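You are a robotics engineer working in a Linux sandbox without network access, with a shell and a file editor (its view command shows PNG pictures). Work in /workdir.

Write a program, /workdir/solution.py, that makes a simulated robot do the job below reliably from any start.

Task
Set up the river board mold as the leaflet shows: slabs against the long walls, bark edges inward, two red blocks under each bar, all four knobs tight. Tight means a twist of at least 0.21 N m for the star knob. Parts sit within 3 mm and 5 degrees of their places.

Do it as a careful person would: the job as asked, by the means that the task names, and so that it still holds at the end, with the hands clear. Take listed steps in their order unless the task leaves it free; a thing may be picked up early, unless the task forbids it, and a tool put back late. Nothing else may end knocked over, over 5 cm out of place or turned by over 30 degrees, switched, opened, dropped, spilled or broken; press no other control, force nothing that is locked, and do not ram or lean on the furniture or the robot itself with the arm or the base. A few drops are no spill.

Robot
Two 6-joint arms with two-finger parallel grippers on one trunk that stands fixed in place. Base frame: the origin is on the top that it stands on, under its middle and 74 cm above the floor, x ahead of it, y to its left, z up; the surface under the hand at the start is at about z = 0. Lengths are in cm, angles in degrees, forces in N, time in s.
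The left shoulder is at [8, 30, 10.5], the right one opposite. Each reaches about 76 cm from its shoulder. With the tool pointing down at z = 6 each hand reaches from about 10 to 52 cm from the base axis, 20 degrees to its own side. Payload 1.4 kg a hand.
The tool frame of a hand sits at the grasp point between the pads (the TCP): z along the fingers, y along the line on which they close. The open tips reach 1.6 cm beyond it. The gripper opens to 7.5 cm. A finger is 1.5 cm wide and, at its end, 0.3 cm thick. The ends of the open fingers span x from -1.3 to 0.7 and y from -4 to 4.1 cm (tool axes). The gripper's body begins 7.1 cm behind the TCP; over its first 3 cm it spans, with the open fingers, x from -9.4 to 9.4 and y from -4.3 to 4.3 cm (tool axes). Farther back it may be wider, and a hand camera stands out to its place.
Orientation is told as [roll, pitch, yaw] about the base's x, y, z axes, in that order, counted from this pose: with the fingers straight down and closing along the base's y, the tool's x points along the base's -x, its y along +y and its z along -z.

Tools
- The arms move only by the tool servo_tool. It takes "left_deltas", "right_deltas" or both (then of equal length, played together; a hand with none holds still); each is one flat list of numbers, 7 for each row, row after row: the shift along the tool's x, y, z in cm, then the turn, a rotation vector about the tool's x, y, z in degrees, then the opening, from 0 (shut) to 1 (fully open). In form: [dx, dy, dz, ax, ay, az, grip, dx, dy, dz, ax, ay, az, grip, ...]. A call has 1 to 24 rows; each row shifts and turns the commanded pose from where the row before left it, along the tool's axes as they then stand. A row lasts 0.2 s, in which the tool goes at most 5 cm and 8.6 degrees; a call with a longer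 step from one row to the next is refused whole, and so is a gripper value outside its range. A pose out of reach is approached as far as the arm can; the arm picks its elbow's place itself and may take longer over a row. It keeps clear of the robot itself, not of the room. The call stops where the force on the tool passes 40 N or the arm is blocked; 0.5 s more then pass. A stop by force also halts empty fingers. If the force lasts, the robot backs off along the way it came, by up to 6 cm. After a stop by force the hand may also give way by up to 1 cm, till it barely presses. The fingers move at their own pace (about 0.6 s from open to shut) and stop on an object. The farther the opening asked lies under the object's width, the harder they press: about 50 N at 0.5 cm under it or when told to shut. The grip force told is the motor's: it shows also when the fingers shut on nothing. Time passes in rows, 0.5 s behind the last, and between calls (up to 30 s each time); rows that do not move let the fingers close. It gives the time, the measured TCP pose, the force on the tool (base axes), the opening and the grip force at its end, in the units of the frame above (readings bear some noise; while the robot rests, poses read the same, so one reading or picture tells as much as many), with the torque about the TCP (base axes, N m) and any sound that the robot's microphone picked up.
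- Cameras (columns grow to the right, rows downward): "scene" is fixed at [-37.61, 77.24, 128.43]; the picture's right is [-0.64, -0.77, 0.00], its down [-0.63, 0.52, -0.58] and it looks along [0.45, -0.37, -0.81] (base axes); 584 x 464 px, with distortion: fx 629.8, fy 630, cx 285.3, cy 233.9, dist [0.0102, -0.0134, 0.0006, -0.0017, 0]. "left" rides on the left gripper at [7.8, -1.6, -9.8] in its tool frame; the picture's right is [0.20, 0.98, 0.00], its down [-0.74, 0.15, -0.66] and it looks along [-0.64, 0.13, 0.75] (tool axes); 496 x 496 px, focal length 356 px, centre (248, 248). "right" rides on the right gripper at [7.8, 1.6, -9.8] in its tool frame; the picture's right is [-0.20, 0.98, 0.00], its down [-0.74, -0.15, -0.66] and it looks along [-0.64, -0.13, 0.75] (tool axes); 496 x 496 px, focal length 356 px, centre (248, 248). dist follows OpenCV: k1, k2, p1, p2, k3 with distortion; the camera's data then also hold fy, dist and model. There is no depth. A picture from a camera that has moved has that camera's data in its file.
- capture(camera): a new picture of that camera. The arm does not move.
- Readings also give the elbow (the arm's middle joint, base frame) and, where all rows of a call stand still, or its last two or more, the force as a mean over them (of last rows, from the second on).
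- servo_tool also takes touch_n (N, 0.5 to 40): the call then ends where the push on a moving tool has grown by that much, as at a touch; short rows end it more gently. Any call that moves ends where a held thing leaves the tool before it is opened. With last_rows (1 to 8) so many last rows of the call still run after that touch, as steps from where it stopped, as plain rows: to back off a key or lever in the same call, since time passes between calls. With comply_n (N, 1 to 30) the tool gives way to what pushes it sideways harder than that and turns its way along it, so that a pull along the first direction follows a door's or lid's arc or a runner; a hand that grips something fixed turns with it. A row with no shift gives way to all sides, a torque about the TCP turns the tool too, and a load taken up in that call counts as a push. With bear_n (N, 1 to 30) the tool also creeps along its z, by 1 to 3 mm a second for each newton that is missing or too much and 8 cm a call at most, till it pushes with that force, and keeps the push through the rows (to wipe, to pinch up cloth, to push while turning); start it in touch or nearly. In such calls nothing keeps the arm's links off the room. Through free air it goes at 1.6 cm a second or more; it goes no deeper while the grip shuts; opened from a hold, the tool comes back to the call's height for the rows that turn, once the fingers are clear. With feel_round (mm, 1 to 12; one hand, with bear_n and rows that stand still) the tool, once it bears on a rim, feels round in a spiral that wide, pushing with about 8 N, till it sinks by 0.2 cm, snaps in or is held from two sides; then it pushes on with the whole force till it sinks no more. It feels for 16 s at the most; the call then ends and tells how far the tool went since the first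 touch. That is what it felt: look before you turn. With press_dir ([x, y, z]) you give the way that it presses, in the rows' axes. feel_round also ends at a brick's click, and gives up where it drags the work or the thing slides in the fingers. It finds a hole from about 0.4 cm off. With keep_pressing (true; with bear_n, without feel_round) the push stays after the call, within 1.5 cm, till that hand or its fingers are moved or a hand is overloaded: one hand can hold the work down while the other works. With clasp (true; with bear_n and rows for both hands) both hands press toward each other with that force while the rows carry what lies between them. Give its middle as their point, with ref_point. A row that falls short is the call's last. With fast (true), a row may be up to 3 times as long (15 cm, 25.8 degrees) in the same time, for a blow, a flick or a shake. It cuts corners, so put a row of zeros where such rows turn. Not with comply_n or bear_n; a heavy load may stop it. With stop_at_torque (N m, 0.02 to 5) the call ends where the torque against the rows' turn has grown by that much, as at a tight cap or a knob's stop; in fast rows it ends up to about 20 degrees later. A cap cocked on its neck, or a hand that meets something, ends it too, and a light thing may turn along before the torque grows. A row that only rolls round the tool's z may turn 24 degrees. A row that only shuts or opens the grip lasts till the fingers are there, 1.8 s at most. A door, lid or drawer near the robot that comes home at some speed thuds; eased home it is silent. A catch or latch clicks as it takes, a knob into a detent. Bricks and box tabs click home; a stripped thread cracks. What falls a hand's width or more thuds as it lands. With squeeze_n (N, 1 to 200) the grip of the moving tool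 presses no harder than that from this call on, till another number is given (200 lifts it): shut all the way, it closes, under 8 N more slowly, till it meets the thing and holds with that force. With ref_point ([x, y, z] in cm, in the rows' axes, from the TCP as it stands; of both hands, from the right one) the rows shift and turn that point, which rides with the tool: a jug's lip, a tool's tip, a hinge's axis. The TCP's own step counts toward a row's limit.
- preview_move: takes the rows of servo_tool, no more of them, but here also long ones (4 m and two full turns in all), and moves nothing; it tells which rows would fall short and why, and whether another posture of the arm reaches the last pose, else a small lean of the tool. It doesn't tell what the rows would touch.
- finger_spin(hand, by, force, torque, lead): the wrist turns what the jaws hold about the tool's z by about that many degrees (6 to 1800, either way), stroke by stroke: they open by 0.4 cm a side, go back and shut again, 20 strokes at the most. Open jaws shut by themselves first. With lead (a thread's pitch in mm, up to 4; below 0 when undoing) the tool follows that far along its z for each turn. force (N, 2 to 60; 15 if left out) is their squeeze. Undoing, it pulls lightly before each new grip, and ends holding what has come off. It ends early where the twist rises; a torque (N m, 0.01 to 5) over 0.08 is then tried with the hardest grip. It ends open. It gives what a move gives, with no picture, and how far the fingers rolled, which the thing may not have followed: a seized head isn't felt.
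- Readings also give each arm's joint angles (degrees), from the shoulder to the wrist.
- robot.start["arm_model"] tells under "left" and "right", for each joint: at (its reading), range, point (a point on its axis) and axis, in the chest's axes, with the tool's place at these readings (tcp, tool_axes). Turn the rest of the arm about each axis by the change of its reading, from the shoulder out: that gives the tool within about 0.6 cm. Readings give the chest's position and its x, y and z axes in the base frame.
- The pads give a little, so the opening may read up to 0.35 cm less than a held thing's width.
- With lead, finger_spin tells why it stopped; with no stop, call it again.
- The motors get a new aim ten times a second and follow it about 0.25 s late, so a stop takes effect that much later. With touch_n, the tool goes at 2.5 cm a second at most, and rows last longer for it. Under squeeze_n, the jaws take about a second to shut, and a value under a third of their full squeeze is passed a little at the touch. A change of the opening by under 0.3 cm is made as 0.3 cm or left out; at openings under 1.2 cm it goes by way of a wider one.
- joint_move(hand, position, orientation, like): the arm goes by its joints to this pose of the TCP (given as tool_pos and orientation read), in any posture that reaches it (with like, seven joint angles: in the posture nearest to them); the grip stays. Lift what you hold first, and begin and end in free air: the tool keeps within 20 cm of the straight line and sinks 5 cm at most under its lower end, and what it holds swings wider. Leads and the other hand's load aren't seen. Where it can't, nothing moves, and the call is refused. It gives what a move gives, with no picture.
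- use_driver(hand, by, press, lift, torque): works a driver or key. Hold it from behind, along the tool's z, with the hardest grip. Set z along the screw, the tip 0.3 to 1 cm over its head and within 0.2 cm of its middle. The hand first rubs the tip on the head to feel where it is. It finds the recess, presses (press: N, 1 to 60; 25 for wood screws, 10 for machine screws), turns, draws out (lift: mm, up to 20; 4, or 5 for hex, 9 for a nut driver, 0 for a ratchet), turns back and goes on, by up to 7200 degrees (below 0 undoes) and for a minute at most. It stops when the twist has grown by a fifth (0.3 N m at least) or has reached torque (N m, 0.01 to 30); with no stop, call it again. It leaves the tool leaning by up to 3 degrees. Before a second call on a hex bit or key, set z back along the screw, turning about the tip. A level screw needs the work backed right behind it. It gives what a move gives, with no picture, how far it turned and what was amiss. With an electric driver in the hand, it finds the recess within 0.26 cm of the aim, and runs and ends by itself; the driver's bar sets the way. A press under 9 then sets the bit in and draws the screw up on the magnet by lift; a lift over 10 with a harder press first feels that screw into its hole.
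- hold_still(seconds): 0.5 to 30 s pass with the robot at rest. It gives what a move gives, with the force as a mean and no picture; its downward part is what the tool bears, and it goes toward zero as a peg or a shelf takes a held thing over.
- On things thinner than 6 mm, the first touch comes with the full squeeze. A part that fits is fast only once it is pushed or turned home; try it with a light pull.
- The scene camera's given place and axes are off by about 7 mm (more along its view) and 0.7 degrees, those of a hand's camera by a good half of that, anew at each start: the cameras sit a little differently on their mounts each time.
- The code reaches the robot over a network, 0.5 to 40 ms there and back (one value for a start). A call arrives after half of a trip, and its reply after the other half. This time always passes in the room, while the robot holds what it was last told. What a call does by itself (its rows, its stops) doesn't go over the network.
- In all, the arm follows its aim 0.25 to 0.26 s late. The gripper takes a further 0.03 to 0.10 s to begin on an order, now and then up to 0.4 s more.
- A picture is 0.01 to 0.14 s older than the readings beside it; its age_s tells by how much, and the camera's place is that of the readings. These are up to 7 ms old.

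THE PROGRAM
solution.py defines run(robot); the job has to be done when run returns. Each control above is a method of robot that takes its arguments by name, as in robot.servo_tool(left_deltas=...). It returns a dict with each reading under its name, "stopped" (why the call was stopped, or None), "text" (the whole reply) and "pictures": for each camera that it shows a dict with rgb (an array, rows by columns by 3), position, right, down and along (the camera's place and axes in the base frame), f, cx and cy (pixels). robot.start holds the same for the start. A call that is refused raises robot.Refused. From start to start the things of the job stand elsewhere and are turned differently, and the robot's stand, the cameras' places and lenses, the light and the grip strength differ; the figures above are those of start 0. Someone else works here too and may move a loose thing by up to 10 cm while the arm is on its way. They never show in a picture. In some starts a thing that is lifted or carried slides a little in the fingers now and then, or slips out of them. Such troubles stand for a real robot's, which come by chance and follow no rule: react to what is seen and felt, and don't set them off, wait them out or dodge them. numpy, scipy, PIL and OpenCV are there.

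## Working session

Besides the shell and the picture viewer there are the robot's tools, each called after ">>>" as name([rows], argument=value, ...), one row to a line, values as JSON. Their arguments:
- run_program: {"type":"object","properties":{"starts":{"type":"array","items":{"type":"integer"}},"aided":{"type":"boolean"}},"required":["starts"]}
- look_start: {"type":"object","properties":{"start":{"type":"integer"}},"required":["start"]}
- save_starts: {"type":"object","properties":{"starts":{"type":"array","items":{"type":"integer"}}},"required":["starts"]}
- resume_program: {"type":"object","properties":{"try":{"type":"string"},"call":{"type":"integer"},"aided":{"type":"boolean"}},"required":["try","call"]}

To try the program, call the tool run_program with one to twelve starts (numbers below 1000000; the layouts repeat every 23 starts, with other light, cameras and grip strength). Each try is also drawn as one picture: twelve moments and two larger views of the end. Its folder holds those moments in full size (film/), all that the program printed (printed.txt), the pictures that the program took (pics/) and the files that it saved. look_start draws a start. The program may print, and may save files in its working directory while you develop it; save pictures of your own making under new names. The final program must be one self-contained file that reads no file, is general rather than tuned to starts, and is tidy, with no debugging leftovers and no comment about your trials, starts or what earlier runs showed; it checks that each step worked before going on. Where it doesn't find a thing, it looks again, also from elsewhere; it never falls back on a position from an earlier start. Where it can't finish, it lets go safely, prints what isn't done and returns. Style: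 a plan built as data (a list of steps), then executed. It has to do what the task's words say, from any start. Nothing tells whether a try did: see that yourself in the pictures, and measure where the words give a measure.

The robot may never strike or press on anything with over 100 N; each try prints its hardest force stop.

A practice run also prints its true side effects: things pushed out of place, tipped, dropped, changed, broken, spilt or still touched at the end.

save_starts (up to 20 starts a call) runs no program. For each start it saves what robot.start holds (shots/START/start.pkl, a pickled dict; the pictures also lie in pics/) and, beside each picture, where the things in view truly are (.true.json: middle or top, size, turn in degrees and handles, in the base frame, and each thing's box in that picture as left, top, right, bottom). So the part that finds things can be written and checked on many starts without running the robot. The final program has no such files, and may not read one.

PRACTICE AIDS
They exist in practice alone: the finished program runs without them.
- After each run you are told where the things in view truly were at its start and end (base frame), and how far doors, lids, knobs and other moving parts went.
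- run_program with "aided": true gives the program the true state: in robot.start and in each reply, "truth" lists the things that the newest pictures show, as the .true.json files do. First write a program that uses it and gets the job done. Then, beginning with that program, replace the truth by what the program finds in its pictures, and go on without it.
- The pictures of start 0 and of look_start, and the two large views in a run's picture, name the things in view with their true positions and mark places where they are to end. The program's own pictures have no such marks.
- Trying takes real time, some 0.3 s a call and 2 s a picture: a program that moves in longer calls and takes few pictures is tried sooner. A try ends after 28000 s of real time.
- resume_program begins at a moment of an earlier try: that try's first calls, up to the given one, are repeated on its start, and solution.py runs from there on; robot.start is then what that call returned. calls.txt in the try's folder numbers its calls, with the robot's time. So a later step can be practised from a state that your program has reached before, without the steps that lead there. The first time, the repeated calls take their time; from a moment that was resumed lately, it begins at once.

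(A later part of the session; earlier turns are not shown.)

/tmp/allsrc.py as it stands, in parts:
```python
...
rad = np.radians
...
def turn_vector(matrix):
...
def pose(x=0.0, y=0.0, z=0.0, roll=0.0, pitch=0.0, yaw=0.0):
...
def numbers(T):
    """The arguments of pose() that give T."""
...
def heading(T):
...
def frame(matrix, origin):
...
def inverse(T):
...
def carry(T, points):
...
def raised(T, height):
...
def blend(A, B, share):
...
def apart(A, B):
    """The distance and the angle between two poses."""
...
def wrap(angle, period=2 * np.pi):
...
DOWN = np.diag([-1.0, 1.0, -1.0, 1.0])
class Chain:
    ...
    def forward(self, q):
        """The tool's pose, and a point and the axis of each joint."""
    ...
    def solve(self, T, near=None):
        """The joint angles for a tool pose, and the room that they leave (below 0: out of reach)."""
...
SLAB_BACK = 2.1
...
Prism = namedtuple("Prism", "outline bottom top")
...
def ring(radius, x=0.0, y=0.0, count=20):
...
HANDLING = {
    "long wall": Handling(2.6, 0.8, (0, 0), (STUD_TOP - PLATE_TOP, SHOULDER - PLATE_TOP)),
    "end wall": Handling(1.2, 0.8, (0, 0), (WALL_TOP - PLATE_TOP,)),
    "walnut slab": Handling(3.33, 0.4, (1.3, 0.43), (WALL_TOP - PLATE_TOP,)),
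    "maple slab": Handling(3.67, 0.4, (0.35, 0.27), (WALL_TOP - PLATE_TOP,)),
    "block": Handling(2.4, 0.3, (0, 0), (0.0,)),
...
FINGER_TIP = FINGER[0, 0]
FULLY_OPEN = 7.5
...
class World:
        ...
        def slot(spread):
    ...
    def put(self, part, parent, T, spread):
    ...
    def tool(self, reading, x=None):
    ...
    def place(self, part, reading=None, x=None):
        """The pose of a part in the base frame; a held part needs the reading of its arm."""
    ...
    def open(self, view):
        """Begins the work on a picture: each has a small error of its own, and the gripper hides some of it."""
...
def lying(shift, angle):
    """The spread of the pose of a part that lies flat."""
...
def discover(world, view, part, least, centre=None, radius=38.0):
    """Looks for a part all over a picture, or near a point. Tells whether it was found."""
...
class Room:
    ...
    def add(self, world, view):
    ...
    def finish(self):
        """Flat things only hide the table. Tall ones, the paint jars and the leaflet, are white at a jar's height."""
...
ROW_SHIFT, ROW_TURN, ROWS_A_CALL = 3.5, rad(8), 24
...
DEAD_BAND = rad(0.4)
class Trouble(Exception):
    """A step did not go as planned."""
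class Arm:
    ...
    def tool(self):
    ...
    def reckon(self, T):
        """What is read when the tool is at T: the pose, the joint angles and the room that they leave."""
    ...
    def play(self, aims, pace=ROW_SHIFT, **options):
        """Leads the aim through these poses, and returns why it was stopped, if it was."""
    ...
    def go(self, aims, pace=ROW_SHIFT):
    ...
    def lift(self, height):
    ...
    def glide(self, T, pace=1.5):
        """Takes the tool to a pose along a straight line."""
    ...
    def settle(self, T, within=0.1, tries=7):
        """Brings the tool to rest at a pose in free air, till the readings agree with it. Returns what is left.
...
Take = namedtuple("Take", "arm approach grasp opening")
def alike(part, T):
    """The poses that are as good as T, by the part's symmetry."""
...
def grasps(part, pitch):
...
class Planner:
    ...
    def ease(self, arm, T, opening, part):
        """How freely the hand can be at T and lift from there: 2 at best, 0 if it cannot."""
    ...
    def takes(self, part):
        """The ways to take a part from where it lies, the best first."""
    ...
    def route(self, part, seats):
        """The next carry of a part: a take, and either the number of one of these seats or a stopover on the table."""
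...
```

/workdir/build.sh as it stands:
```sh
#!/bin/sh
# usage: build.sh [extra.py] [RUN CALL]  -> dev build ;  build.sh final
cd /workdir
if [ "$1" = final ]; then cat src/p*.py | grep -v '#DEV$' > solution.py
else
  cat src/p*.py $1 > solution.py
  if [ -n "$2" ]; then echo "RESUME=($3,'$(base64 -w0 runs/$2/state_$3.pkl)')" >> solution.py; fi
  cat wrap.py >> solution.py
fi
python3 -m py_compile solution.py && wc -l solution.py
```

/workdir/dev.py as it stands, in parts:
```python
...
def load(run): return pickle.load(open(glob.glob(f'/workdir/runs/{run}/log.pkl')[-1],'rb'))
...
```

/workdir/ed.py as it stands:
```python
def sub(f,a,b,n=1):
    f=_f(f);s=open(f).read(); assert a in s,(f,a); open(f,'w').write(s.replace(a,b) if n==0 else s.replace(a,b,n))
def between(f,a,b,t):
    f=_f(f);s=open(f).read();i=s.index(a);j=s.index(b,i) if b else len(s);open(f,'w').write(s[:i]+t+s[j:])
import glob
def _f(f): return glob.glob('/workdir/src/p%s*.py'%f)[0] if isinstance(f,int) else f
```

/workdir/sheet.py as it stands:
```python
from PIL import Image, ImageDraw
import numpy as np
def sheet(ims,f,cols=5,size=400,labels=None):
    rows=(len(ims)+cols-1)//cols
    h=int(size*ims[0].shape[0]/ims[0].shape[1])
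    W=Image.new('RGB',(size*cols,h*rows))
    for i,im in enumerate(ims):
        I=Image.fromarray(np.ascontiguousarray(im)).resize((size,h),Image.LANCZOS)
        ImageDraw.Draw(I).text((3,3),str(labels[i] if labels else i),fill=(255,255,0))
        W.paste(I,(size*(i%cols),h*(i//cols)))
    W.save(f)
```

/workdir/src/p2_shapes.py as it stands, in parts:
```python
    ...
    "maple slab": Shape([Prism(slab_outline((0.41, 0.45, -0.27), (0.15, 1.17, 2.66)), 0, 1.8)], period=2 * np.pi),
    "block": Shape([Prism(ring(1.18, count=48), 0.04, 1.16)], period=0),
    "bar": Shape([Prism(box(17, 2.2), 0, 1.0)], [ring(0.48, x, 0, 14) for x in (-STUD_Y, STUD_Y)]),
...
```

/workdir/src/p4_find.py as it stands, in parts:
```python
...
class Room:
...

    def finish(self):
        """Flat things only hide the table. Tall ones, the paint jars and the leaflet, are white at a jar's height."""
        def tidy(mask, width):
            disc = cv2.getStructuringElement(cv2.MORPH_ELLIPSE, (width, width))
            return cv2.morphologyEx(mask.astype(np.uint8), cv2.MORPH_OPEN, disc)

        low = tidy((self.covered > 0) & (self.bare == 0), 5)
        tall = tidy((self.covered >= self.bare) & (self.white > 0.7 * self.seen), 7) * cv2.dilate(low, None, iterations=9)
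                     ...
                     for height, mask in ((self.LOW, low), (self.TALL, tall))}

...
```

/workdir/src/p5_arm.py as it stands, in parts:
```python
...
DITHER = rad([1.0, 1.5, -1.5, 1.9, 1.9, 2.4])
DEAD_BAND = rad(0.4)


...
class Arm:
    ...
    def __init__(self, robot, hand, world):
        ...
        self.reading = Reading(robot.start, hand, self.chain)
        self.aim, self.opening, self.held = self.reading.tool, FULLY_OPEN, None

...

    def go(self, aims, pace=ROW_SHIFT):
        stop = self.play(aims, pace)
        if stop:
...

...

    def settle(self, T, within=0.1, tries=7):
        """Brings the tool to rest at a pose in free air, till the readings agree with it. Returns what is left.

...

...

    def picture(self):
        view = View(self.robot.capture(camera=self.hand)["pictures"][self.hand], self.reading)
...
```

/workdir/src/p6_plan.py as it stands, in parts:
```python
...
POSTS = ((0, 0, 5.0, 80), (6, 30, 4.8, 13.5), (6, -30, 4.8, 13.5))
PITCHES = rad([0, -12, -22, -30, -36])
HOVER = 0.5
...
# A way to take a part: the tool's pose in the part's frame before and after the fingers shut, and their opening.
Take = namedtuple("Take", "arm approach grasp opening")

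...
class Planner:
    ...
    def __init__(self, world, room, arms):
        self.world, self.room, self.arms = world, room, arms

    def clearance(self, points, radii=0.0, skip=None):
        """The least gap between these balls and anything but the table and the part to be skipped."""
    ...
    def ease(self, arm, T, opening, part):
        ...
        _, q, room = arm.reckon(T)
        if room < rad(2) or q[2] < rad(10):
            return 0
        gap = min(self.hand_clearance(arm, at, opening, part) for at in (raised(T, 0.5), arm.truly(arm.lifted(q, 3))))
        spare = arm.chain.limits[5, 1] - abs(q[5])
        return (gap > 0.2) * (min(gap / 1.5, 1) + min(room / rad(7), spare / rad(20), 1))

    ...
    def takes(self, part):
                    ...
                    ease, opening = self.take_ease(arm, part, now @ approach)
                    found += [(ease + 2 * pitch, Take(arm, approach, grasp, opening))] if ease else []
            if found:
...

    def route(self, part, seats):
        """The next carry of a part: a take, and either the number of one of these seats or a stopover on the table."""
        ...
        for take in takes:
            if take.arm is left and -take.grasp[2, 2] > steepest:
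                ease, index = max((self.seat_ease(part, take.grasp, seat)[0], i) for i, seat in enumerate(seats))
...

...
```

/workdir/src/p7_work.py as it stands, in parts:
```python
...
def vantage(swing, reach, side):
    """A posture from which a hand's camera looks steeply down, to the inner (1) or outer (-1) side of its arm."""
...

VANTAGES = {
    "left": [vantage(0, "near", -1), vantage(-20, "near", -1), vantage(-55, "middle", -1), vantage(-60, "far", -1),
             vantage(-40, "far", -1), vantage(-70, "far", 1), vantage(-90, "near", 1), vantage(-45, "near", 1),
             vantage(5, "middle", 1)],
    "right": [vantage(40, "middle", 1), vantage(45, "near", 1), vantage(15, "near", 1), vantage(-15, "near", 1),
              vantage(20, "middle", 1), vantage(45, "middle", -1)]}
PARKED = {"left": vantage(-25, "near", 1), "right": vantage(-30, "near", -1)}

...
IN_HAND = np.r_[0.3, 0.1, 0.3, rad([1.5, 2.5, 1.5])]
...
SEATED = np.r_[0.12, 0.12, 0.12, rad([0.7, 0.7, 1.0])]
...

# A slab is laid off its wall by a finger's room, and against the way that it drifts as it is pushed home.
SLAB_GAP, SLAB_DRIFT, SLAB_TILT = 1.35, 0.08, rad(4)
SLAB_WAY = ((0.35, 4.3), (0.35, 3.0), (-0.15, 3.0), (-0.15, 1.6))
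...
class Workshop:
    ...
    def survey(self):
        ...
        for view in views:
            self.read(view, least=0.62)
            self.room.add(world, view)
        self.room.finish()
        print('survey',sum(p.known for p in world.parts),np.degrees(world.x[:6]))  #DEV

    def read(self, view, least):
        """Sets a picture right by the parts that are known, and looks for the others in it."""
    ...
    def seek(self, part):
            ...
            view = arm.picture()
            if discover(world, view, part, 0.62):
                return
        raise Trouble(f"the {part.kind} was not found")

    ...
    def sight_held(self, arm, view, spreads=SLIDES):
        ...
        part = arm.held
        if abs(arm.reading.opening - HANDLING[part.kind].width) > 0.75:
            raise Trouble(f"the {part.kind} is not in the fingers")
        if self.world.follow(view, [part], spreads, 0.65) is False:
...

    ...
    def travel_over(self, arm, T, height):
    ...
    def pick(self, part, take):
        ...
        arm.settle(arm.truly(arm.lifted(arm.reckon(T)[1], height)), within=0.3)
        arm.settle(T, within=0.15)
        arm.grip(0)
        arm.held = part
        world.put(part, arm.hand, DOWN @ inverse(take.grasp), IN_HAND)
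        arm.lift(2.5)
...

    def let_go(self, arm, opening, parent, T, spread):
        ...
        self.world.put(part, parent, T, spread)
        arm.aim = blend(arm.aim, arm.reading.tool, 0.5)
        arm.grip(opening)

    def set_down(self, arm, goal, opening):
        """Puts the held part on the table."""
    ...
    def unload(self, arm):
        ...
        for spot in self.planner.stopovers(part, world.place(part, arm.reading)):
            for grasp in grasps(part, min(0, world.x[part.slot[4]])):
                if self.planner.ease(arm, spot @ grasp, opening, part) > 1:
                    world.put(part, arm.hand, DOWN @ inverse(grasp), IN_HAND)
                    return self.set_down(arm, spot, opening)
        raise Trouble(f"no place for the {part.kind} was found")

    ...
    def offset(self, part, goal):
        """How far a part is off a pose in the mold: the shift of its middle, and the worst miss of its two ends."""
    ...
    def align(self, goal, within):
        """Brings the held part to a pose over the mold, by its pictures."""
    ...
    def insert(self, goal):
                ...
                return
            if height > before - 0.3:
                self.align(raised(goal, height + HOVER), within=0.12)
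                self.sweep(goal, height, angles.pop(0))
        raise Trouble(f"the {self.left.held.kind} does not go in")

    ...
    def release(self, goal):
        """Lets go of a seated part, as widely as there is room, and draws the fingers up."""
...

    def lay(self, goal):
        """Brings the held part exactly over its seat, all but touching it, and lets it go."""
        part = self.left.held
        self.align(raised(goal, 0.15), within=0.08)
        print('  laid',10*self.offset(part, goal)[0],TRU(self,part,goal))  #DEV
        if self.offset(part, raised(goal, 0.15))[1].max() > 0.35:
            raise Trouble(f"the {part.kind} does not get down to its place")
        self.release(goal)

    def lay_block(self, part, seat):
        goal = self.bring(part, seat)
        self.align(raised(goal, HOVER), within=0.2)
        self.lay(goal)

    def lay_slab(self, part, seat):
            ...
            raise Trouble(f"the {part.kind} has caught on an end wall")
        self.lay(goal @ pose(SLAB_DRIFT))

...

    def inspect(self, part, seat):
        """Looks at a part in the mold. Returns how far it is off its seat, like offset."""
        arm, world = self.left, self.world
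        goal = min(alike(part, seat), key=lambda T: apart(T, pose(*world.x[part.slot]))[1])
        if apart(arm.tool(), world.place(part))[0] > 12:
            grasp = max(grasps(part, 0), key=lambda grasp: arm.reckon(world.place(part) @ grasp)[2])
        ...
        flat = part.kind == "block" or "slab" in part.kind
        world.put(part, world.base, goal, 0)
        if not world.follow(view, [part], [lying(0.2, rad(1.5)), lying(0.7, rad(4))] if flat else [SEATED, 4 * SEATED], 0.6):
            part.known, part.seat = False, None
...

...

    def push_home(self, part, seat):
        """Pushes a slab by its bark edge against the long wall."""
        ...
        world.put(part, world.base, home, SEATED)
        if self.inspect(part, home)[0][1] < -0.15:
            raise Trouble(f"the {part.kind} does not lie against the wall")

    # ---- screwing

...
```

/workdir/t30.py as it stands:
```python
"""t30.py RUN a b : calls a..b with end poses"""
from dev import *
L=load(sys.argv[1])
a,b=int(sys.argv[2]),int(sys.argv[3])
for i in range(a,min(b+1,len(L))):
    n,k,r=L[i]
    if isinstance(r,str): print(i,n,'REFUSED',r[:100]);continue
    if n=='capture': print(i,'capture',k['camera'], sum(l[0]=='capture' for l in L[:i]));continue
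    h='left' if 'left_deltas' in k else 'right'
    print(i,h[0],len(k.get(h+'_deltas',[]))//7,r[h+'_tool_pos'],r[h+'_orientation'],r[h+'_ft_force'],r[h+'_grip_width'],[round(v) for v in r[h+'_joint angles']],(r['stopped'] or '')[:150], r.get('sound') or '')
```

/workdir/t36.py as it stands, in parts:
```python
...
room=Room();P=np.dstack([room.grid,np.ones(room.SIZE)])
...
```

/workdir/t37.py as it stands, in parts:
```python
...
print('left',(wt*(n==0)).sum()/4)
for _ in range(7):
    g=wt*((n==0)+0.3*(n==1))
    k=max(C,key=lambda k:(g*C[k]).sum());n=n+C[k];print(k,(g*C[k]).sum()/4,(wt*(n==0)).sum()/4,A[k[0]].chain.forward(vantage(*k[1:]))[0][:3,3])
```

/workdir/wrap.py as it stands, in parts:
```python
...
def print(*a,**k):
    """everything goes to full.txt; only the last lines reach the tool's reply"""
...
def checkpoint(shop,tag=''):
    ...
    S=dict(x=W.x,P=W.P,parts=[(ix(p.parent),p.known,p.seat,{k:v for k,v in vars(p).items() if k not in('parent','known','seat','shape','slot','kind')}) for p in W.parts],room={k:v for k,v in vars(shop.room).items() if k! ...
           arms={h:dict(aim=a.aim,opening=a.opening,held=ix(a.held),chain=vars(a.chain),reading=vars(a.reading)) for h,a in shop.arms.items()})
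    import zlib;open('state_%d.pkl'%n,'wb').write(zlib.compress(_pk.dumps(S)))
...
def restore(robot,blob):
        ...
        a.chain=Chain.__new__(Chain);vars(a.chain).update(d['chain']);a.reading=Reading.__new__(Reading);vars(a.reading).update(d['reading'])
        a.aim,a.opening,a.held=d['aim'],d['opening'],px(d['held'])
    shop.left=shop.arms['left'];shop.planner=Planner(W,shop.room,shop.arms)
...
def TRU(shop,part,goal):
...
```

```bash
cd /workdir && cat > e4.py <<'E'
from ed import *
# ---- block size
sub(2,'Prism(ring(1.18, count=48), 0.04, 1.16)','Prism(ring(1.17, count=48), 0.04, 1.16)')
# ---- settle
between(5,'    def settle(','    def picture(','''    def settle(self, T, within=0.1):
        """Brings the tool to rest at a pose, till the readings agree with it. Returns the distance that is left.

        Each joint's aim leads by what its friction holds back. A miss that lasts is put down to sag.
        """
        wanted, goal, _ = self.reckon(T)
        sag = np.zeros(6)
        for again in range(9):
            q = self.chain.solve(self.reading.tool, self.reading.q)[0]
            lead = DEAD_BAND * np.clip((goal - q) / rad(0.2), -1, 1)
            if again:
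                sag = np.clip(sag + np.clip(0.5 * (goal - q), -DEAD_BAND, DEAD_BAND), -MOST_SAG, MOST_SAG)
            stations = [q, goal] if apart(wanted, self.reading.tool)[0] > 0.7 else [goal]
            self.go([self.chain.forward(station + lead + sag)[0] for station in stations], 0.8)
            distance, angle = apart(wanted, self.reading.tool)
            print('   settle %s %s' % (10*(self.reading.tool-wanted)[:3,3], np.degrees(turn_vector(self.reading.tool[:3,:3]@wanted[:3,:3].T))))  #DEV
            if distance + 6 * angle < within * (1 + 0.15 * again) or again > 2 and distance > 0.6:
                break
        if distance < 0.25:
            self.aim = self.chain.forward(goal + lead)[0]
        return distance

    def grip(self, opening, squeeze=FULL_SQUEEZE):
        self.opening = opening
        self.go([self.aim], squeeze_n=squeeze)

''')
sub(5,'DEAD_BAND = rad(0.4)\n','DEAD_BAND, MOST_SAG = rad(0.4), rad(1.2)\nFULL_SQUEEZE, LIGHT_SQUEEZE = 200, 4\n')
sub(5,'''    def go(self, aims, pace=ROW_SHIFT):
        stop = self.play(aims, pace)''','''    def go(self, aims, pace=ROW_SHIFT, **options):
        stop = self.play(aims, pace, **options)''')
sub(5,'self.aim, self.opening, self.held = self.reading.tool, FULLY_OPEN, None','self.aim, self.opening, self.held, self.grasp = self.reading.tool, FULLY_OPEN, None, None')
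# ---- planner
sub(6,'PITCHES = rad([0, -12, -22, -30, -36])','PITCHES = rad([0, -12, -22, -30, -36, 15, 28])')
sub(6,'Take = namedtuple("Take", "arm approach grasp opening")','Take = namedtuple("Take", "arm approach grasp opening worth")')
between(6,'                    found += [(ease + 2','    def route(','''                    found += [Take(arm, approach, grasp, opening, ease - 2 * abs(pitch))] if ease else []
            if found:
                break
        return sorted(found, key=lambda take: -take.worth)

''')
sub(6,'''            if take.arm is left and -take.grasp[2, 2] > steepest:''','''            if take.arm is left and -take.grasp[2, 2] > steepest and take.worth > min(0.6, takes[0].worth - 0.3):''')
sub(6,'''        self.world, self.room, self.arms = world, room, arms
''','''        self.world, self.room, self.arms = world, room, arms
        self.missed = []
''')
sub(6,'''        if room < rad(2) or q[2] < rad(10):
            return 0
''','''        if room < rad(2) or q[2] < rad(10):
            return 0
        if any(hand == arm.hand and np.dot(apart(T, pose_missed), (1, 4)) < 2 for hand, pose_missed in self.missed):
            return 0
''')
sub(6,'np.dot(apart(T, pose_missed), (1, 4)) < 2 for hand, pose_missed in self.missed','np.dot(apart(T, tool), (1, 4)) < 1.5 for hand, tool in self.missed')
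# ---- room
between(4,'    def finish(self):','        low = tidy(','''    def finish(self, world):
        """Flat things only hide the table. Tall ones, the paint jars and the leaflet, are white at a jar's height."""
        def tidy(mask, width):
            disc = cv2.getStructuringElement(cv2.MORPH_ELLIPSE, (width, width))
            return cv2.morphologyEx(mask.astype(np.uint8), cv2.MORPH_OPEN, disc)

        for part in world.parts:
            if part.known and part.parent is None:
                local = carry(inverse(world.place(part))[:3], np.dstack([self.grid, np.zeros(self.SIZE)]))[..., :2]
                self.bare += 100 * np.all((local > part.shape.low - 0.8) & (local < part.shape.high + 0.8), axis=2)
''')
sub(4,'inverse(world.place(part))[:3]','inverse(world.place(part))')
sub(7,'''            self.read(view, least=0.62)
            self.room.add(world, view)
        self.room.finish()''','''            self.read(view, least=0.62)
        for view in views:
            world.open(view)
            self.room.add(world, view)
        self.room.finish(world)''')
between(7,'VANTAGES = {','PARKED =','''VANTAGES = {
    "left": [vantage(0, "near", -1), vantage(-20, "near", -1), vantage(-70, "near", -1), vantage(-55, "middle", -1),
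             vantage(-60, "far", -1), vantage(-40, "far", -1), vantage(-20, "far", -1), vantage(-70, "far", 1),
             vantage(-90, "near", 1), vantage(-45, "near", 1), vantage(5, "middle", 1), vantage(60, "far", 1)],
    "right": [vantage(70, "far", -1), vantage(45, "middle", -1), vantage(60, "far", 1), vantage(40, "middle", 1),
              vantage(45, "near", 1), vantage(20, "middle", 1), vantage(15, "near", 1), vantage(-15, "near", 1)]}
''')
sub(7,'"right": vantage(-30, "near", -1)}','"right": vantage(-30, "near", -1)}')
sub(7,'''            if discover(world, view, part, 0.62):
                return
''','''            if discover(world, view, part, 0.62):
                return self.room.finish(world)
''')
# ---- pick
sub(7,'''        if abs(arm.reading.opening - HANDLING[part.kind].width) > 0.75:
''','''        if not arm.holds(part):
''')
sub(5,'''    def picture(''','''    def holds(self, part):
        return abs(self.reading.opening - HANDLING[part.kind].width) < 0.36

    def picture(''')
sub(7,'''        arm.settle(T, within=0.15)
        arm.grip(0)
        arm.held = part
''','''        if arm.settle(T, within=0.15) < 0.45:
            arm.grip(0)
        if arm.opening or not arm.holds(part):
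            print('MISSED',part.kind,arm.reading.opening)  #DEV
            self.planner.missed.append((arm.hand, T))
            arm.grip(take.opening)
            arm.lift(height)
            return False
        arm.held, arm.grasp = part, take.grasp
''')
sub(7,'''        arm.aim = blend(arm.aim, arm.reading.tool, 0.5)
        arm.grip(opening)''','''        arm.aim = blend(arm.aim, arm.reading.tool, 0.5)
        arm.grip(0, LIGHT_SQUEEZE)
        arm.grip(opening, LIGHT_SQUEEZE)''')
sub(7,'''            for grasp in grasps(part, min(0, world.x[part.slot[4]])):
                if self.planner.ease(arm, spot @ grasp, opening, part) > 1:
                    world.put(part, arm.hand, DOWN @ inverse(grasp), IN_HAND)
                    return self.set_down(arm, spot, opening)''','''            for goal in alike(part, spot):
                if self.planner.ease(arm, goal @ arm.grasp, opening, part) > 1:
                    world.put(part, arm.hand, DOWN @ inverse(arm.grasp), IN_HAND)
                    return self.set_down(arm, goal, opening)''')
# ---- insert
sub(7,'''            if height > before - 0.3:
                self.align(''','''            if height > before - 0.3:
                height = max(height, min((ledge for ledge in ledges if ledge > height - 0.7), default=0))
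                self.align(''')
# ---- lay
between(7,'    def lay(self, goal):','    def lay_block','''    def lay(self, goal):
        """Brings the held part exactly over its seat, all but touching it, and lets it go."""
        part, above = self.left.held, raised(goal, 0.06)
        self.align(above, within=0.08)
        print('  laid',10*self.offset(part, goal)[0],TRU(self,part,goal))  #DEV
        if self.offset(part, above)[1].max() > 0.4:
            raise Trouble(f"the {part.kind} does not get down to its place")
        self.release(goal)

''')
sub(7,'self.lay(goal @ pose(SLAB_DRIFT))','self.lay(goal)')
sub(7,'''# A slab is laid off its wall by a finger's room, and against the way that it drifts as it is pushed home.
SLAB_GAP, SLAB_DRIFT, SLAB_TILT = 1.35, 0.08, rad(4)''','''# A slab is laid off its wall by a finger's room. Its way down leads one end and then the other past the end walls.
SLAB_GAP, SLAB_TILT = 1.35, rad(4)''')
sub(7,'[lying(0.2, rad(1.5)), lying(0.7, rad(4))]','[lying(0.35, rad(1.5)), lying(0.9, rad(4))]')
between(7,'    def push_home(','    # ---- screwing','''    def push(self, part, home):
        """Pushes a slab by its bark edge, with shut fingers, from where it lies to this pose against the wall."""
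        arm, world, handling = self.left, self.world, HANDLING[part.kind]
        bark = pose(handling.middle[0], SLAB_BACK - handling.width - 0.4, 0.6 + FINGER_TIP)
        start, end = world.place(part) @ bark, world.place(world.base) @ home @ bark
        spin = max((DOWN, pose(yaw=np.pi) @ DOWN), key=lambda T: arm.reckon(end @ T)[2] - apart(end @ T, arm.tool())[1])
        start = frame(end[:3, :3], start[:3, 3])
        arm.opening = 0
        self.travel_over(arm, start @ pose(y=-0.6) @ spin, 3.5)
        for height in (1.8, 0.0):
            arm.settle(start @ pose(0, -0.6, height) @ spin, within=0.2)
        arm.settle(start @ pose(y=0.25) @ spin, within=0.15)
        arm.settle(end @ pose(y=0.25) @ spin, within=0.15)
        print('  push',numbers(inverse(end)@arm.tool())[:3],arm.reading.force)  #DEV
        arm.glide(end @ pose(y=-0.8) @ spin, pace=0.6)
        arm.lift(3.5)
        world.put(part, world.base, home, SEATED)

    def push_home(self, part, seat):
        """Pushes a slab till it lies against the long wall, midway between the end walls."""
        home = seat @ pose(y=SLAB_GAP)
        for _ in range(5):
            shift, _ = self.inspect(part, home, pose(*self.world.x[part.slot]))
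            if abs(shift[0]) < 0.17 and shift[1] > -0.12:
                return
            self.push(part, home)
        if np.linalg.norm(self.inspect(part, home, home)[0]) > 0.3:
            raise Trouble(f"the {part.kind} does not lie against the wall")

''')
sub(7,'''    def inspect(self, part, seat):
        """Looks at a part in the mold. Returns how far it is off its seat, like offset."""
        arm, world = self.left, self.world
        goal = min(alike(part, seat), key=lambda T: apart(T, pose(*world.x[part.slot]))[1])
''','''    def inspect(self, part, seat):
        """Looks at a part in the mold. Returns how far it is off its seat, like offset."""
        arm, world, expected = self.left, self.world, pose(*self.world.x[part.slot])
        goal = min(alike(part, seat), key=lambda T: apart(T, expected)[1])
''')
sub(7,'        world.put(part, world.base, goal, 0)\n','        world.put(part, world.base, expected, 0)\n')
sub(7,'self.inspect(part, home, pose(*self.world.x[part.slot]))','self.inspect(part, home)')
sub(7,'self.inspect(part, home, home)','self.inspect(part, home)')
sub('wrap.py',"held=ix(a.held),","held=ix(a.held),grasp=a.grasp,")
sub('wrap.py',"a.aim,a.opening,a.held=d['aim']","a.grasp=d.get('grasp');a.aim,a.opening,a.held=d['aim']")
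E
python3 e4.py && ./build.sh && python3 t36.py && grep -n "def survey" -A14 src/p7_work.py
```

```text
1679 solution.py
43:    def survey(self):
44-        """Finds the errors of arms and cameras, the parts, and what else stands on the table."""
45-        world, views = self.world, []
46-        for hand, arm in self.arms.items():
47-            world.match_fingers(View(self.robot.start["pictures"][hand], arm.reading))
48-            arm.swing([arm.lifted(arm.reading.q, 6), PARKED[hand] if hand == "right" else VANTAGES[hand][0]])
49-        for hand, arm in self.arms.items():
50-            for q in VANTAGES[hand]:
51-                arm.swing([q])
52-                views.append(arm.picture())
53-            arm.swing([PARKED[hand]])
54-        prior = world.P.copy()
55-        for view in views:
56-            self.read(view, least=0.8)
57-        world.P = prior
```

```bash
cd /workdir && cat > e5.py <<'E'
from ed import *
sub(7,'''        if arm.settle(T, within=0.15) < 0.45:
            arm.grip(0)
        if arm.opening or not arm.holds(part):
            print('MISSED',part.kind,arm.reading.opening)  #DEV
            self.planner.missed.append((arm.hand, T))
''','''        if arm.settle(T, within=0.15) < 0.45:
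            arm.grip(0)
        else:
            self.planner.missed.append((arm.hand, T))
        if not arm.holds(part):
            print('MISSED',part.kind,arm.reading.opening)  #DEV
''')
sub(7,'''        for _ in range(7):
            if not part.known:''','''        self.planner.missed.clear()
        for _ in range(7):
            if not part.known:''')
E
python3 e5.py && ./build.sh
```

```text
1681 solution.py
```

>>> run_program(starts=[41,43,45,23], aided=true)

```text
start 41: the program ran to its end; ended at 1768 s after 1096 calls; force stops 0; side effects: none; picture: runs/028_start41/film.png
truly, at the start (base frame, cm): mold base middle [31.8, 30.1, 3.8], turned 2.0 degrees; long white wall middle [31.2, 44.4, 1.5], turned 2.0 degrees; yellow end wall middle [5.7, 47.7, 1.5], turned -38.0 degrees; clamp bar middle [30.7, 56.9, 0.5], turned -92.0 degrees; long white wall middle [32.7, 51.5, 1.5], turned 4.0 degrees; yellow end wall middle [35.3, 67.5, 1.5], turned 19.0 degrees; clamp bar middle [33.8, -10.1, 0.5], turned -91.0 degrees; dark walnut slab middle [24.4, 5.4, 0.9], turned 5.0 degrees; pale maple slab middle [27.3, -2.1, 0.9], turned 180.0 degrees; red block middle [4.7, -7.6, 0.6], turned -161.0 degrees; red block middle [17.2, -9.6, 0.6], turned -95.0 degrees; red block middle [36.6, -22.7, 0.6], turned 115.0 degrees; red block middle [53.5, -1.5, 0.6], turned 21.0 degrees; star knob middle [4.9, 67.7, 1.0], turned -169.0 degrees; star knob middle [19.4, 62.6, 1.0], turned -97.0 degrees; star knob middle [19.4, -21.9, 1.0], turned 46.0 degrees
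truly, at the end (base frame, cm): mold base middle [31.8, 30.1, 3.8], turned 2.0 degrees; long white wall middle [31.6, 37.2, 3.7], turned 2.0 degrees; yellow end wall middle [20.2, 29.8, 3.7], turned -178.0 degrees; clamp bar middle [25.9, 29.9, 5.7], turned 2.0 degrees; long white wall middle [32.0, 23.1, 3.7], turned -178.0 degrees; yellow end wall middle [43.3, 30.6, 3.7], turned -178.0 degrees; clamp bar middle [37.8, 30.4, 5.7], turned 2.0 degrees; dark walnut slab middle [31.6, 33.8, 3.1], turned 2.0 degrees; pale maple slab middle [31.9, 26.5, 3.1], turned -178.0 degrees; red block middle [37.9, 26.4, 4.6], turned -68.0 degrees; red block middle [25.5, 33.9, 4.6], turned 177.0 degrees; red block middle [25.9, 26.0, 4.6], turned -154.0 degrees; red block middle [37.6, 34.3, 4.6], turned -128.0 degrees; star knob middle [25.6, 36.9, 7.1], turned -137.0 degrees; star knob middle [26.0, 22.9, 7.1], turned -117.0 degrees; star knob middle [38.0, 23.3, 7.1], turned 87.0 degrees
survey 17 [ 0.42 -0.14 -0.12 -2.15  2.9   3.61]
Trouble with the block: the block is off its place
Trouble with the bar: the bar is off its place
The mold is set up.
calls 1097 pics 155 real 3483 robot 3387

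start 43: the program ran to its end; ended at 1701 s after 1014 calls; force stops 0; side effects: none; picture: runs/028_start43/film.png
truly, at the start (base frame, cm): mold base middle [37.8, 30.9, 3.8], turned -88.0 degrees; long white wall middle [36.2, 51.6, 1.5], turned -3.0 degrees; yellow end wall middle [38.2, 60.4, 1.5], turned -89.0 degrees; clamp bar middle [32.0, 64.8, 0.5], turned -92.0 degrees; long white wall middle [35.0, 56.5, 1.5], turned 0.0 degrees; yellow end wall middle [46.3, 73.2, 1.5], turned -162.0 degrees; clamp bar middle [42.5, -4.0, 0.5], turned -98.0 degrees; dark walnut slab middle [34.7, 10.9, 0.9], turned -178.0 degrees; pale maple slab middle [41.4, 3.3, 0.9], turned -179.0 degrees; red block middle [21.8, -1.8, 0.6], turned 173.0 degrees; red block middle [31.2, -9.2, 0.6], turned -104.0 degrees; red block middle [45.3, -10.7, 0.6], turned -110.0 degrees; red block middle [26.4, -0.5, 0.6], turned -52.0 degrees; star knob middle [19.6, 76.8, 1.0], turned 101.0 degrees; star knob middle [28.3, 80.1, 1.0], turned 170.0 degrees; star knob middle [15.6, -20.4, 1.0], turned -176.0 degrees
truly, at the end (base frame, cm): mold base middle [37.8, 30.9, 3.8], turned -88.0 degrees; long white wall middle [30.7, 30.6, 3.7], turned 92.0 degrees; yellow end wall middle [37.2, 42.5, 3.7], turned -88.0 degrees; clamp bar middle [37.6, 37.0, 5.7], turned -88.0 degrees; long white wall middle [44.8, 31.2, 3.7], turned -88.0 degrees; yellow end wall middle [38.2, 19.4, 3.7], turned 92.0 degrees; clamp bar middle [38.1, 24.9, 5.7], turned -88.0 degrees; dark walnut slab middle [41.4, 31.1, 3.1], turned -88.0 degrees; pale maple slab middle [34.1, 30.8, 3.1], turned 92.0 degrees; red block middle [41.5, 37.0, 4.6], turned -101.0 degrees; red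 block middle [33.5, 36.8, 4.6], turned -49.0 degrees; star knob middle [30.5, 36.7, 7.1], turned -141.0 degrees; star knob middle [31.0, 24.7, 7.1], turned -161.0 degrees; star knob middle [44.5, 37.2, 7.1], turned 172.0 degrees; star knob middle [45.0, 25.2, 7.1], turned -158.0 degrees; yellow paint jar middle [28.0, -32.0, 5.1], turned -112.0 degrees
survey 17 [ 0.32 -0.79 -0.08  0.55  1.93 -4.56]
Trouble with the knob: the left arm was stopped: stopped in row 2 (left hand): the held thing left the tool; the commanded pose is now the measured one
The mold is set up.
calls 1015 pics 136 real 3277 robot 3190

start 45: the program ran to its end; ended at 3223 s after 1964 calls; force stops 0; side effects: none; picture: runs/028_start45/film.png
truly, at the start (base frame, cm): mold base middle [34.2, 25.4, 3.8], turned 2.0 degrees; yellow end wall middle [8.6, 69.0, 1.5], turned 177.0 degrees; clamp bar middle [34.0, 64.4, 0.5], turned -89.0 degrees; long white wall middle [25.6, 57.1, 1.5], turned -1.0 degrees; yellow end wall middle [38.4, 77.6, 1.5], turned 175.0 degrees; clamp bar middle [32.3, -8.4, 0.5], turned 73.0 degrees; dark walnut slab middle [33.5, 9.9, 0.9], turned -178.0 degrees; pale maple slab middle [42.3, 1.2, 0.9], turned 168.0 degrees; red block middle [21.6, -1.4, 0.6], turned -96.0 degrees; red block middle [20.1, -6.0, 0.6], turned 122.0 degrees; red block middle [37.3, -19.7, 0.6], turned -162.0 degrees; red block middle [30.7, -19.7, 0.6], turned 116.0 degrees; star knob middle [24.5, 72.5, 1.0], turned 114.0 degrees; star knob middle [30.4, 74.4, 1.0], turned -102.0 degrees; star knob middle [19.9, -19.6, 1.0], turned -30.0 degrees; star knob middle [46.2, -11.3, 1.0], turned -91.0 degrees
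truly, at the end (base frame, cm): mold base middle [34.2, 25.4, 3.8], turned 2.0 degrees; long white wall middle [33.8, 32.4, 3.7], turned 2.0 degrees; yellow end wall middle [45.7, 25.8, 3.7], turned 3.0 degrees; clamp bar middle [34.0, 64.4, 0.5], turned -89.0 degrees; long white wall middle [34.5, 18.3, 3.7], turned -178.0 degrees; yellow end wall middle [22.6, 25.0, 3.7], turned 3.0 degrees; clamp bar middle [32.3, -8.4, 0.5], turned 73.0 degrees; dark walnut slab middle [34.6, 21.8, 3.1], turned -178.0 degrees; pale maple slab middle [34.1, 29.0, 3.1], turned 2.0 degrees; red block middle [40.6, 21.7, 4.6], turned 86.0 degrees; red block middle [40.0, 29.5, 4.6], turned 35.0 degrees; red block middle [20.1, 7.1, 0.6], turned -161.0 degrees; red block middle [30.6, 12.8, 1.1], turned 88.0 degrees; star knob middle [19.9, -19.6, 1.0], turned -30.0 degrees; star knob middle [46.2, -11.3, 1.0], turned -91.0 degrees; yellow paint jar middle [28.0, -32.0, 5.1], turned -112.0 degrees
survey 17 [ 0.08 -0.41 -0.18 -0.39  0.61  0.92]
Trouble with the end wall: the end wall does not go in
MISSED end wall 4.18
SLID end wall [-0.    0.06 -0.93  0.    0.02  0.02]
MISSED end wall 4.16
MISSED end wall 4.16
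Trouble with the end wall: no way to carry the end wall was found
MISSED end wall 4.16
Trouble with the end wall: the end wall does not go in
MISSED end wall 4.18
MISSED end wall 4.18
Trouble with the end wall: no way to carry the end wall was found
Trouble with the end wall: the end wall does not go in
MISSED end wall 4.18
Trouble with the block: the block is off its place
MISSED block 5.34
MISSED block 5.32
MISSED block 5.32
MISSED block 5.32
MISSED block 5.32
MISSED block 5.36
Trouble with the block: the block could not be taken
MISSED block 5.32
MISSED block 5.36
MISSED block 5.32
MISSED block 5.36
MISSED block 5.32
MISSED block 5.32
Trouble with the block: the block could not be taken
MISSED block 5.36
MISSED block 5.32
MISSED block 5.32
MISSED block 5.32
MISSED block 5.32
MISSED block 5.36
MISSED block 5.36
Trouble with the block: the block could not be taken
MISSED block 5.32
MISSED block 5.34
MISSED block 5.32
MISSED block 5.32
MISSED block 5.32
MISSED block 5.36
MISSED block 5.32
Trouble with the block: the block could not be taken
MISSED block 5.36
MISSED block 5.32
MISSED block 5.32
MISSED block 5.32
MISSED block 5.32
MISSED block 5.36
MISSED block 5.36
Trouble with the block: the block could not be taken
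Trouble with the block: the block could not be taken
MISSED block 5.32
MISSED block 5.32
MISSED block 5.32
MISSED block 5.32
MISSED block 5.32
MISSED block 5.32
MISSED block 5.32
Trouble with the block: the block could not be taken
Trouble with the block: the block could not be taken
MISSED block 5.32
MISSED block 5.3
MISSED block 5.3
MISSED block 5.32
MISSED block 5.32
MISSED block 5.3
MISSED block 5.32
Trouble with the block: the block could not be taken
Not done: blocks on the slabs; bars over the studs; knobs tight
calls 1965 pics 283 real 4173 robot 3990

start 23: the program ran to its end; ended at 1902 s after 1165 calls; force stops 0; side effects: none; picture: runs/028_start23/film.png
truly, at the start (base frame, cm): mold base middle [34.3, 31.3, 3.8], turned -9.0 degrees; long white wall middle [40.1, 49.8, 1.5], turned -1.0 degrees; yellow end wall middle [12.4, 55.2, 1.5], turned -136.0 degrees; clamp bar middle [40.6, 63.4, 0.5], turned -98.0 degrees; long white wall middle [38.4, 56.7, 1.5], turned 0.0 degrees; yellow end wall middle [41.0, 72.5, 1.5], turned -83.0 degrees; clamp bar middle [37.0, -4.3, 0.5], turned 91.0 degrees; dark walnut slab middle [42.8, 12.7, 0.9], turned -178.0 degrees; pale maple slab middle [34.6, 2.2, 0.9], turned -179.0 degrees; red block middle [11.8, 1.2, 0.6], turned -50.0 degrees; red block middle [19.7, -2.1, 0.6], turned 27.0 degrees; red block middle [37.9, -14.1, 0.6], turned -108.0 degrees; red block middle [49.2, -5.6, 0.6], turned -107.0 degrees; star knob middle [24.9, 76.4, 1.0], turned 14.0 degrees; star knob middle [25.9, 71.1, 1.0], turned 168.0 degrees; star knob middle [24.4, -15.7, 1.0], turned -61.0 degrees
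truly, at the end (base frame, cm): mold base middle [34.3, 31.3, 3.8], turned -9.0 degrees; long white wall middle [35.3, 38.3, 3.7], turned -9.0 degrees; yellow end wall middle [22.8, 33.1, 3.7], turned 171.0 degrees; clamp bar middle [40.3, 30.3, 5.7], turned -9.0 degrees; long white wall middle [33.2, 24.3, 3.7], turned 171.0 degrees; yellow end wall middle [45.7, 29.5, 3.7], turned -9.0 degrees; clamp bar middle [28.4, 32.1, 5.7], turned 172.0 degrees; dark walnut slab middle [34.9, 34.9, 3.1], turned -9.0 degrees; pale maple slab middle [33.8, 27.7, 3.1], turned 171.0 degrees; red block middle [39.6, 26.5, 4.6], turned 108.0 degrees; red block middle [40.9, 34.1, 4.6], turned -26.0 degrees; star knob middle [39.2, 23.4, 7.1], turned -94.0 degrees; star knob middle [41.3, 37.3, 7.1], turned 169.0 degrees; star knob middle [29.5, 39.1, 7.1], turned -5.0 degrees; star knob middle [27.3, 25.3, 7.1], turned 64.0 degrees; yellow paint jar middle [28.0, -32.0, 5.1], turned -112.0 degrees
survey 17 [-0.28  0.23  0.2   0.22 -1.52  7.81]
Trouble with the end wall: the end wall does not go in
Trouble with the block: the block is off its place
The mold is set up.
calls 1166 pics 166 real 3556 robot 3465
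```

```bash
cd /workdir; grep -n "MISSED" runs/028_start45/full.txt | head -12 | tr '\n' ' '; echo; awk 'NR>=110 && NR<=215' runs/028_start45/full.txt | grep -v "follow\|\[pic" | cut -c1-120
```

```text
270:MISSED end wall 4.18 299:MISSED end wall 4.16 311:MISSED end wall 4.16 336:MISSED end wall 4.16 662:MISSED end wall 4.18 676:MISSED end wall 4.18 1017:MISSED end wall 4.18 1569:MISSED block 5.34 1581:MISSED block 5.32 1593:MISSED block 5.32 1605:MISSED block 5.32 1617:MISSED block 5.32 
   held [  -0.06   -0.02   -2.49    0.52    0.4  -180.14] 2.56
  align [-0.63  0.52  1.14] [0.63 0.58 1.44]
  sink 4.50 [-0.62  0.68 52.6 ] [ 0.63  1.1  53.75] [ 1.5 -1.3  4.6]
  sink 4.36 [ 0.4  -0.03 45.35] [ 0.41  0.1  45.9 ] [-1.4  0.1 -1.8]
  sink 2.65 [ 0.36  0.15 29.74] [ 0.37  0.46 30.28] [ 0.4 -0.5 -0.5]
  sink 2.07 [ 0.45  0.17 23.02] [ 0.45  0.23 23.44] [ 0.6 -0.6 -0.6]
  sink -0.55 [0.01 0.46 0.09] [0.02 0.64 0.62] [ 3.9 -1.5  1.4]
 INSPECT long wall [0.84 0.37 0.46] [0.84 0.59 0.46] ('true', array([0.48, 1.03, 0.  ]))
 == checkpoint 125  t=199
 pick end wall left [ 8.99 68.83  1.52] moved 0.12 0.2
   settle [-1.29  0.05  1.22] [ 0.36 -0.09 -0.03]
   settle [ 0.14 -0.02  3.13] [ 0.45  0.23 -0.13]
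   settle [-0.86 -1.12 -0.17] [-0.17 -0.03  0.07]
   held [ 0.15  0.01 -2.56 -0.2  -0.37  0.19] 1.1
   held [ 0.18  0.04 -2.71 -0.34 -0.1   0.09] 1.1
   settle [-0.89 -0.36  0.59] [-0.18  0.26 -0.22]
   settle [-0.79 -0.66 -0.31] [-0.18  0.26  0.08]
   settle [-0.49  0.44 -0.31] [ 0.02 -0.04  0.08]
   held [ 0.17  0.03 -2.77 -0.36  0.14  0.27] 1.1
  align [ 0.03  0.97 -1.39] [0.03 1.18 1.75]
   settle [-2.8   0.33 -1.36] [0.16 0.45 0.2 ]
   settle [-0.8   0.23 -1.06] [ 0.07 -0.05 -0.  ]
   settle [-0.5   0.53 -0.76] [-0.03  0.14  0.1 ]
   held [ 0.18  0.04 -2.8  -0.46  0.22  0.23] 1.1
  align [ 0.54  0.46 -1.07] [0.54 0.51 1.14]
  sink 2.10 [-1.23 -2.66 25.08] [ 1.23  2.7  25.39] [1.1 0.4 1.7]
  sink 1.61 [-1.88 -3.47 24.4 ] [ 1.89  3.62 25.04] [ 0.4 -0.1  5.9]
   settle [-1.01 -0.06 -0.47] [-0.06 -0.14 -0.16]
   settle [ 0.09  0.04 -0.57] [-0.17  0.06  0.24]
   held [ 0.21  0.02 -2.84 -0.5   0.39  0.3 ] 1.1
  align [-0.06  0.73 -1.49] [0.06 0.94 1.97]
  sweep [-3.08 -1.29 26.06]
  sink 2.10 [-1.2  -2.77 24.49] [ 1.2   2.77 24.88] [-1.5  0.3  0.4]
  sink 1.55 [-2.63 -3.58 23.4 ] [ 2.63  3.71 24.24] [-1.4  0.8  5.7]
   settle [ 0.2   0.91 -0.35] [ 0.06 -0.04  0.1 ]
   settle [-0.7  -0.49  0.05] [-0.15  0.16  0.2 ]
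   settle [-0.1   1.31 -0.45] [ 0.26 -0.03 -0.1 ]
   settle [-0.5  -0.89  0.05] [-0.25  0.06 -0.1 ]
   held [ 0.19  0.02 -2.86 -0.61  0.48  0.23] 1.1
  align [ 0.52 -0.46 -0.07] [0.52 0.49 0.37]
  sweep [ 0.13 -0.71 25.78]
  sink 2.10 [-1.96 -2.95 24.29] [ 1.96  3.08 24.62] [1.6 0.  1.4]
  sink 1.53 [-4.92 -4.6  22.67] [ 4.94  4.87 24.1 ] [ 1.2 -0.3  3.7]
   settle [ 0.03 -0.15  0.56] [-0.08 -0.14  0.28]
   held [ 0.19  0.05 -2.87 -0.79  0.47  0.1 ] 1.1
  align [-1.88 -0.3   0.72] [1.88 0.38 0.91]
   settle [ 0.13 -0.66  0.3 ] [ 0.04 -0.19 -0.17]
   settle [-0.27 -0.66 -0.7 ] [-0.07  0.31 -0.07]
   settle [-0.07  0.14  0.3 ] [-0.06 -0.09  0.13]
   held [ 0.18  0.03 -2.9  -0.71  0.52  0.21] 1.1
  align [ 0.94  0.78 -0.57] [0.94 0.81 0.65]
  sweep [ 1.9   0.65 24.6 ]
  sink 2.10 [ 0.09 -2.45 23.86] [ 0.09  2.59 24.16] [ 0.4 -0.6  0.5]
  sink 1.49 [-2.08 -3.88 22.77] [ 2.09  4.11 23.75] [-0.2  1.6  3.9]
   settle [-0.53  0.13  0.34] [-0.08  0.07  0.13]
   held [ 0.17  0.06 -2.89 -0.78  0.51  0.16] 1.1
  align [0.96 0.3  0.27] [0.96 0.53 0.29]
  sweep [ 0.83  2.59 23.7 ]
  sink 2.10 [ 0.35 -2.95 24.1 ] [ 0.35  3.17 24.41] [ 0.  -0.1  0.3]
  sink 1.51 [-1.93 -3.24 22.7 ] [ 1.94  3.25 23.57] [0.2 1.3 3.8]
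   settle [-0.92  0.01  0.16] [ 0.02 -0.    0.01]
   held [ 0.18  0.06 -2.9  -0.8   0.45  0.19] 1.1
  align [0.23 0.69 0.04] [0.23 0.78 0.19]
  sweep [ 0.7  -2.49 27.23]
  sink 2.10 [-0.35 -3.05 24.38] [ 0.35  3.16 24.47] [0.7 0.2 0.4]
  sink 1.54 [-1.43 -3.87 22.46] [ 1.43  3.88 23.31] [ 0.5 -0.2  5.5]
```

```bash
cd /workdir && cat > t39.py <<'E'
"""t39.py RUN a b name.. : truth in the mold's frame at captures a..b (calls)"""
from dev import *
L=load(sys.argv[1]);a,b=int(sys.argv[2]),int(sys.argv[3]);B=None;last=None
for i,(n,k,r) in enumerate(L[:b]):
    if not isinstance(r,dict): continue
    T=r.get('truth');T=(T['things'] if isinstance(T,dict) else T) or []
    for t in T:
        if t['name']=='mold base': B=pose(*t['centre'][:2],0,yaw=rad(t['yaw']))
    if i>=a and n=='capture':
        o=[]
        for t in T:
            p=carry(inverse(B),t['centre'])
            if any(w in t['name'] for w in sys.argv[4:]) and abs(p[0])<17 and abs(p[1])<12: o.append('%s %s %d'%(t['name'][:6],p,np.degrees(wrap(rad(t['yaw'])-heading(B),np.pi))))
        print(i,sum(l[0]=='capture' for l in L[:i]),' '.join(o))
E
python3 t39.py 028_start45 125 220 wall; python3 t30.py 028_start45 136 152 | cut -c1-120
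```

```text
125 32 long w [-0.06  6.91  3.7 ] 0 long w [-0.05 -7.1   3.7 ] 0
128 33 long w [-0.05 -7.1   3.7 ] 0
134 34 long w [-0.05 -7.1   3.7 ] 0
137 35 long w [-0.06  6.91  3.7 ] 0 yellow [-11.61  -0.09   9.2 ] 0 long w [-0.05 -7.1   3.7 ] 0
141 36 long w [-0.06  6.91  3.7 ] 0 yellow [-11.51  -0.2    7.6 ] 0 long w [-0.05 -7.1   3.7 ] 0
145 37 long w [-0.06  6.91  3.7 ] 0 yellow [-11.51  -0.1    7.6 ] 0 long w [-0.05 -7.1   3.7 ] 0
150 38 long w [-0.06  6.91  3.7 ] 0 yellow [-11.41  -0.2    7.7 ] 0 long w [-0.05 -7.1   3.7 ] 0
159 39 long w [0.04 6.9  3.7 ] 0 yellow [-11.31  -0.21   7.8 ] 0 long w [ 0.05 -7.11  3.7 ] 0
165 40 long w [0.04 6.9  3.7 ] 0 yellow [-11.42  -0.4    7.9 ] 0 long w [ 0.06 -7.01  3.7 ] 0
169 41 long w [0.04 6.9  3.7 ] 0 yellow [-11.41  -0.2    7.8 ] 0 long w [ 0.06 -7.01  3.7 ] 0
175 42 long w [0.04 6.9  3.7 ] 0 yellow [-11.41  -0.2    7.9 ] 0 long w [ 0.06 -7.01  3.7 ] 0
181 43 long w [0.04 6.9  3.7 ] 0 yellow [-11.42  -0.3    7.9 ] 0 long w [ 0.06 -7.01  3.7 ] 0
188 44 long w [0.04 6.9  3.7 ] 0 yellow [-11.42  -0.3    8.  ] 0 long w [ 0.06 -7.01  3.7 ] 0
194 45 long w [0.04 6.9  3.7 ] 0 yellow [-11.42  -0.3    7.9 ] 0 long w [ 0.06 -7.01  3.7 ] 0
204 46 long w [0.04 6.9  3.7 ] 0 yellow [-11.32  -0.31   8.  ] 0 long w [ 0.06 -7.01  3.7 ] 0
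218 47 long w [ 0.06 -7.01  3.7 ] 0
136 l 3 [22.53, 24.69, 9.83] [1.9, 1.1, 91.2] [2.0, 1.7, 1.4] 1.1 [2, -22, 0, 129, 75, 89, 93]  
137 capture left 35
138 l 4 [22.61, 24.58, 8.24] [1.9, 0.7, 91.1] [0.3, 0.2, 0.8] 1.1 [3, -22, 0, 132, 72, 89, 94]  
139 l 1 [22.62, 24.55, 8.15] [1.9, 0.7, 91.4] [1.2, 0.2, -0.6] 1.1 [3, -22, 0, 132, 71, 89, 94]  
140 l 1 [22.65, 24.66, 8.15] [1.6, 0.5, 91.4] [-0.2, 0.9, -1.1] 1.1 [3, -22, 0, 132, 71, 89, 94]  
141 capture left 36
142 l 1 [22.47, 24.68, 8.15] [2.1, 0.0, 91.4] [-1.7, 0.7, -1.8] 1.1 [3, -22, 0, 132, 72, 90, 94]  
143 l 1 [22.67, 24.67, 8.18] [1.6, 0.1, 91.2] [-0.9, 0.4, -0.9] 1.1 [3, -22, 0, 132, 72, 90, 94]  
144 l 1 [22.7, 24.7, 8.21] [1.8, 0.2, 91.3] [-1.5, 0.0, -1.8] 1.1 [3, -22, 0, 132, 72, 90, 94]  
145 capture left 37
146 l 8 [22.97, 24.55, 7.32] [1.1, 0.4, 91.3] [1.1, 0.4, 1.7] 1.1 [3, -21, 0, 134, 69, 90, 94]  
147 l 8 [23.03, 24.5, 7.25] [0.6, 0.7, 91.4] [0.4, -0.1, 5.9] 1.1 [3, -22, 0, 134, 68, 89, 94]  
148 l 4 [22.65, 24.64, 8.27] [1.7, 0.2, 91.1] [-2.5, -0.1, -1.8] 1.1 [3, -22, 0, 132, 72, 90, 94]  
149 l 1 [22.76, 24.65, 8.26] [1.9, 0.3, 91.5] [-2.0, -0.9, -2.6] 1.1 [3, -21, 0, 132, 72, 90, 94]  
150 capture left 38
151 l 24 [22.92, 25.28, 7.51] [1.8, 0.3, 91.5] [1.1, -1.7, -1.0] 1.1 [1, -21, 0, 133, 70, 90, 92]  
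152 l 13 [22.94, 24.36, 7.51] [1.5, 0.2, 91.5] [0.7, -1.1, 0.0] 1.1 [4, -21, 0, 133, 69, 90, 95]  
```

```bash
cd /workdir && python3 rp.py 028_start45 36 44
```

```text
283 
```

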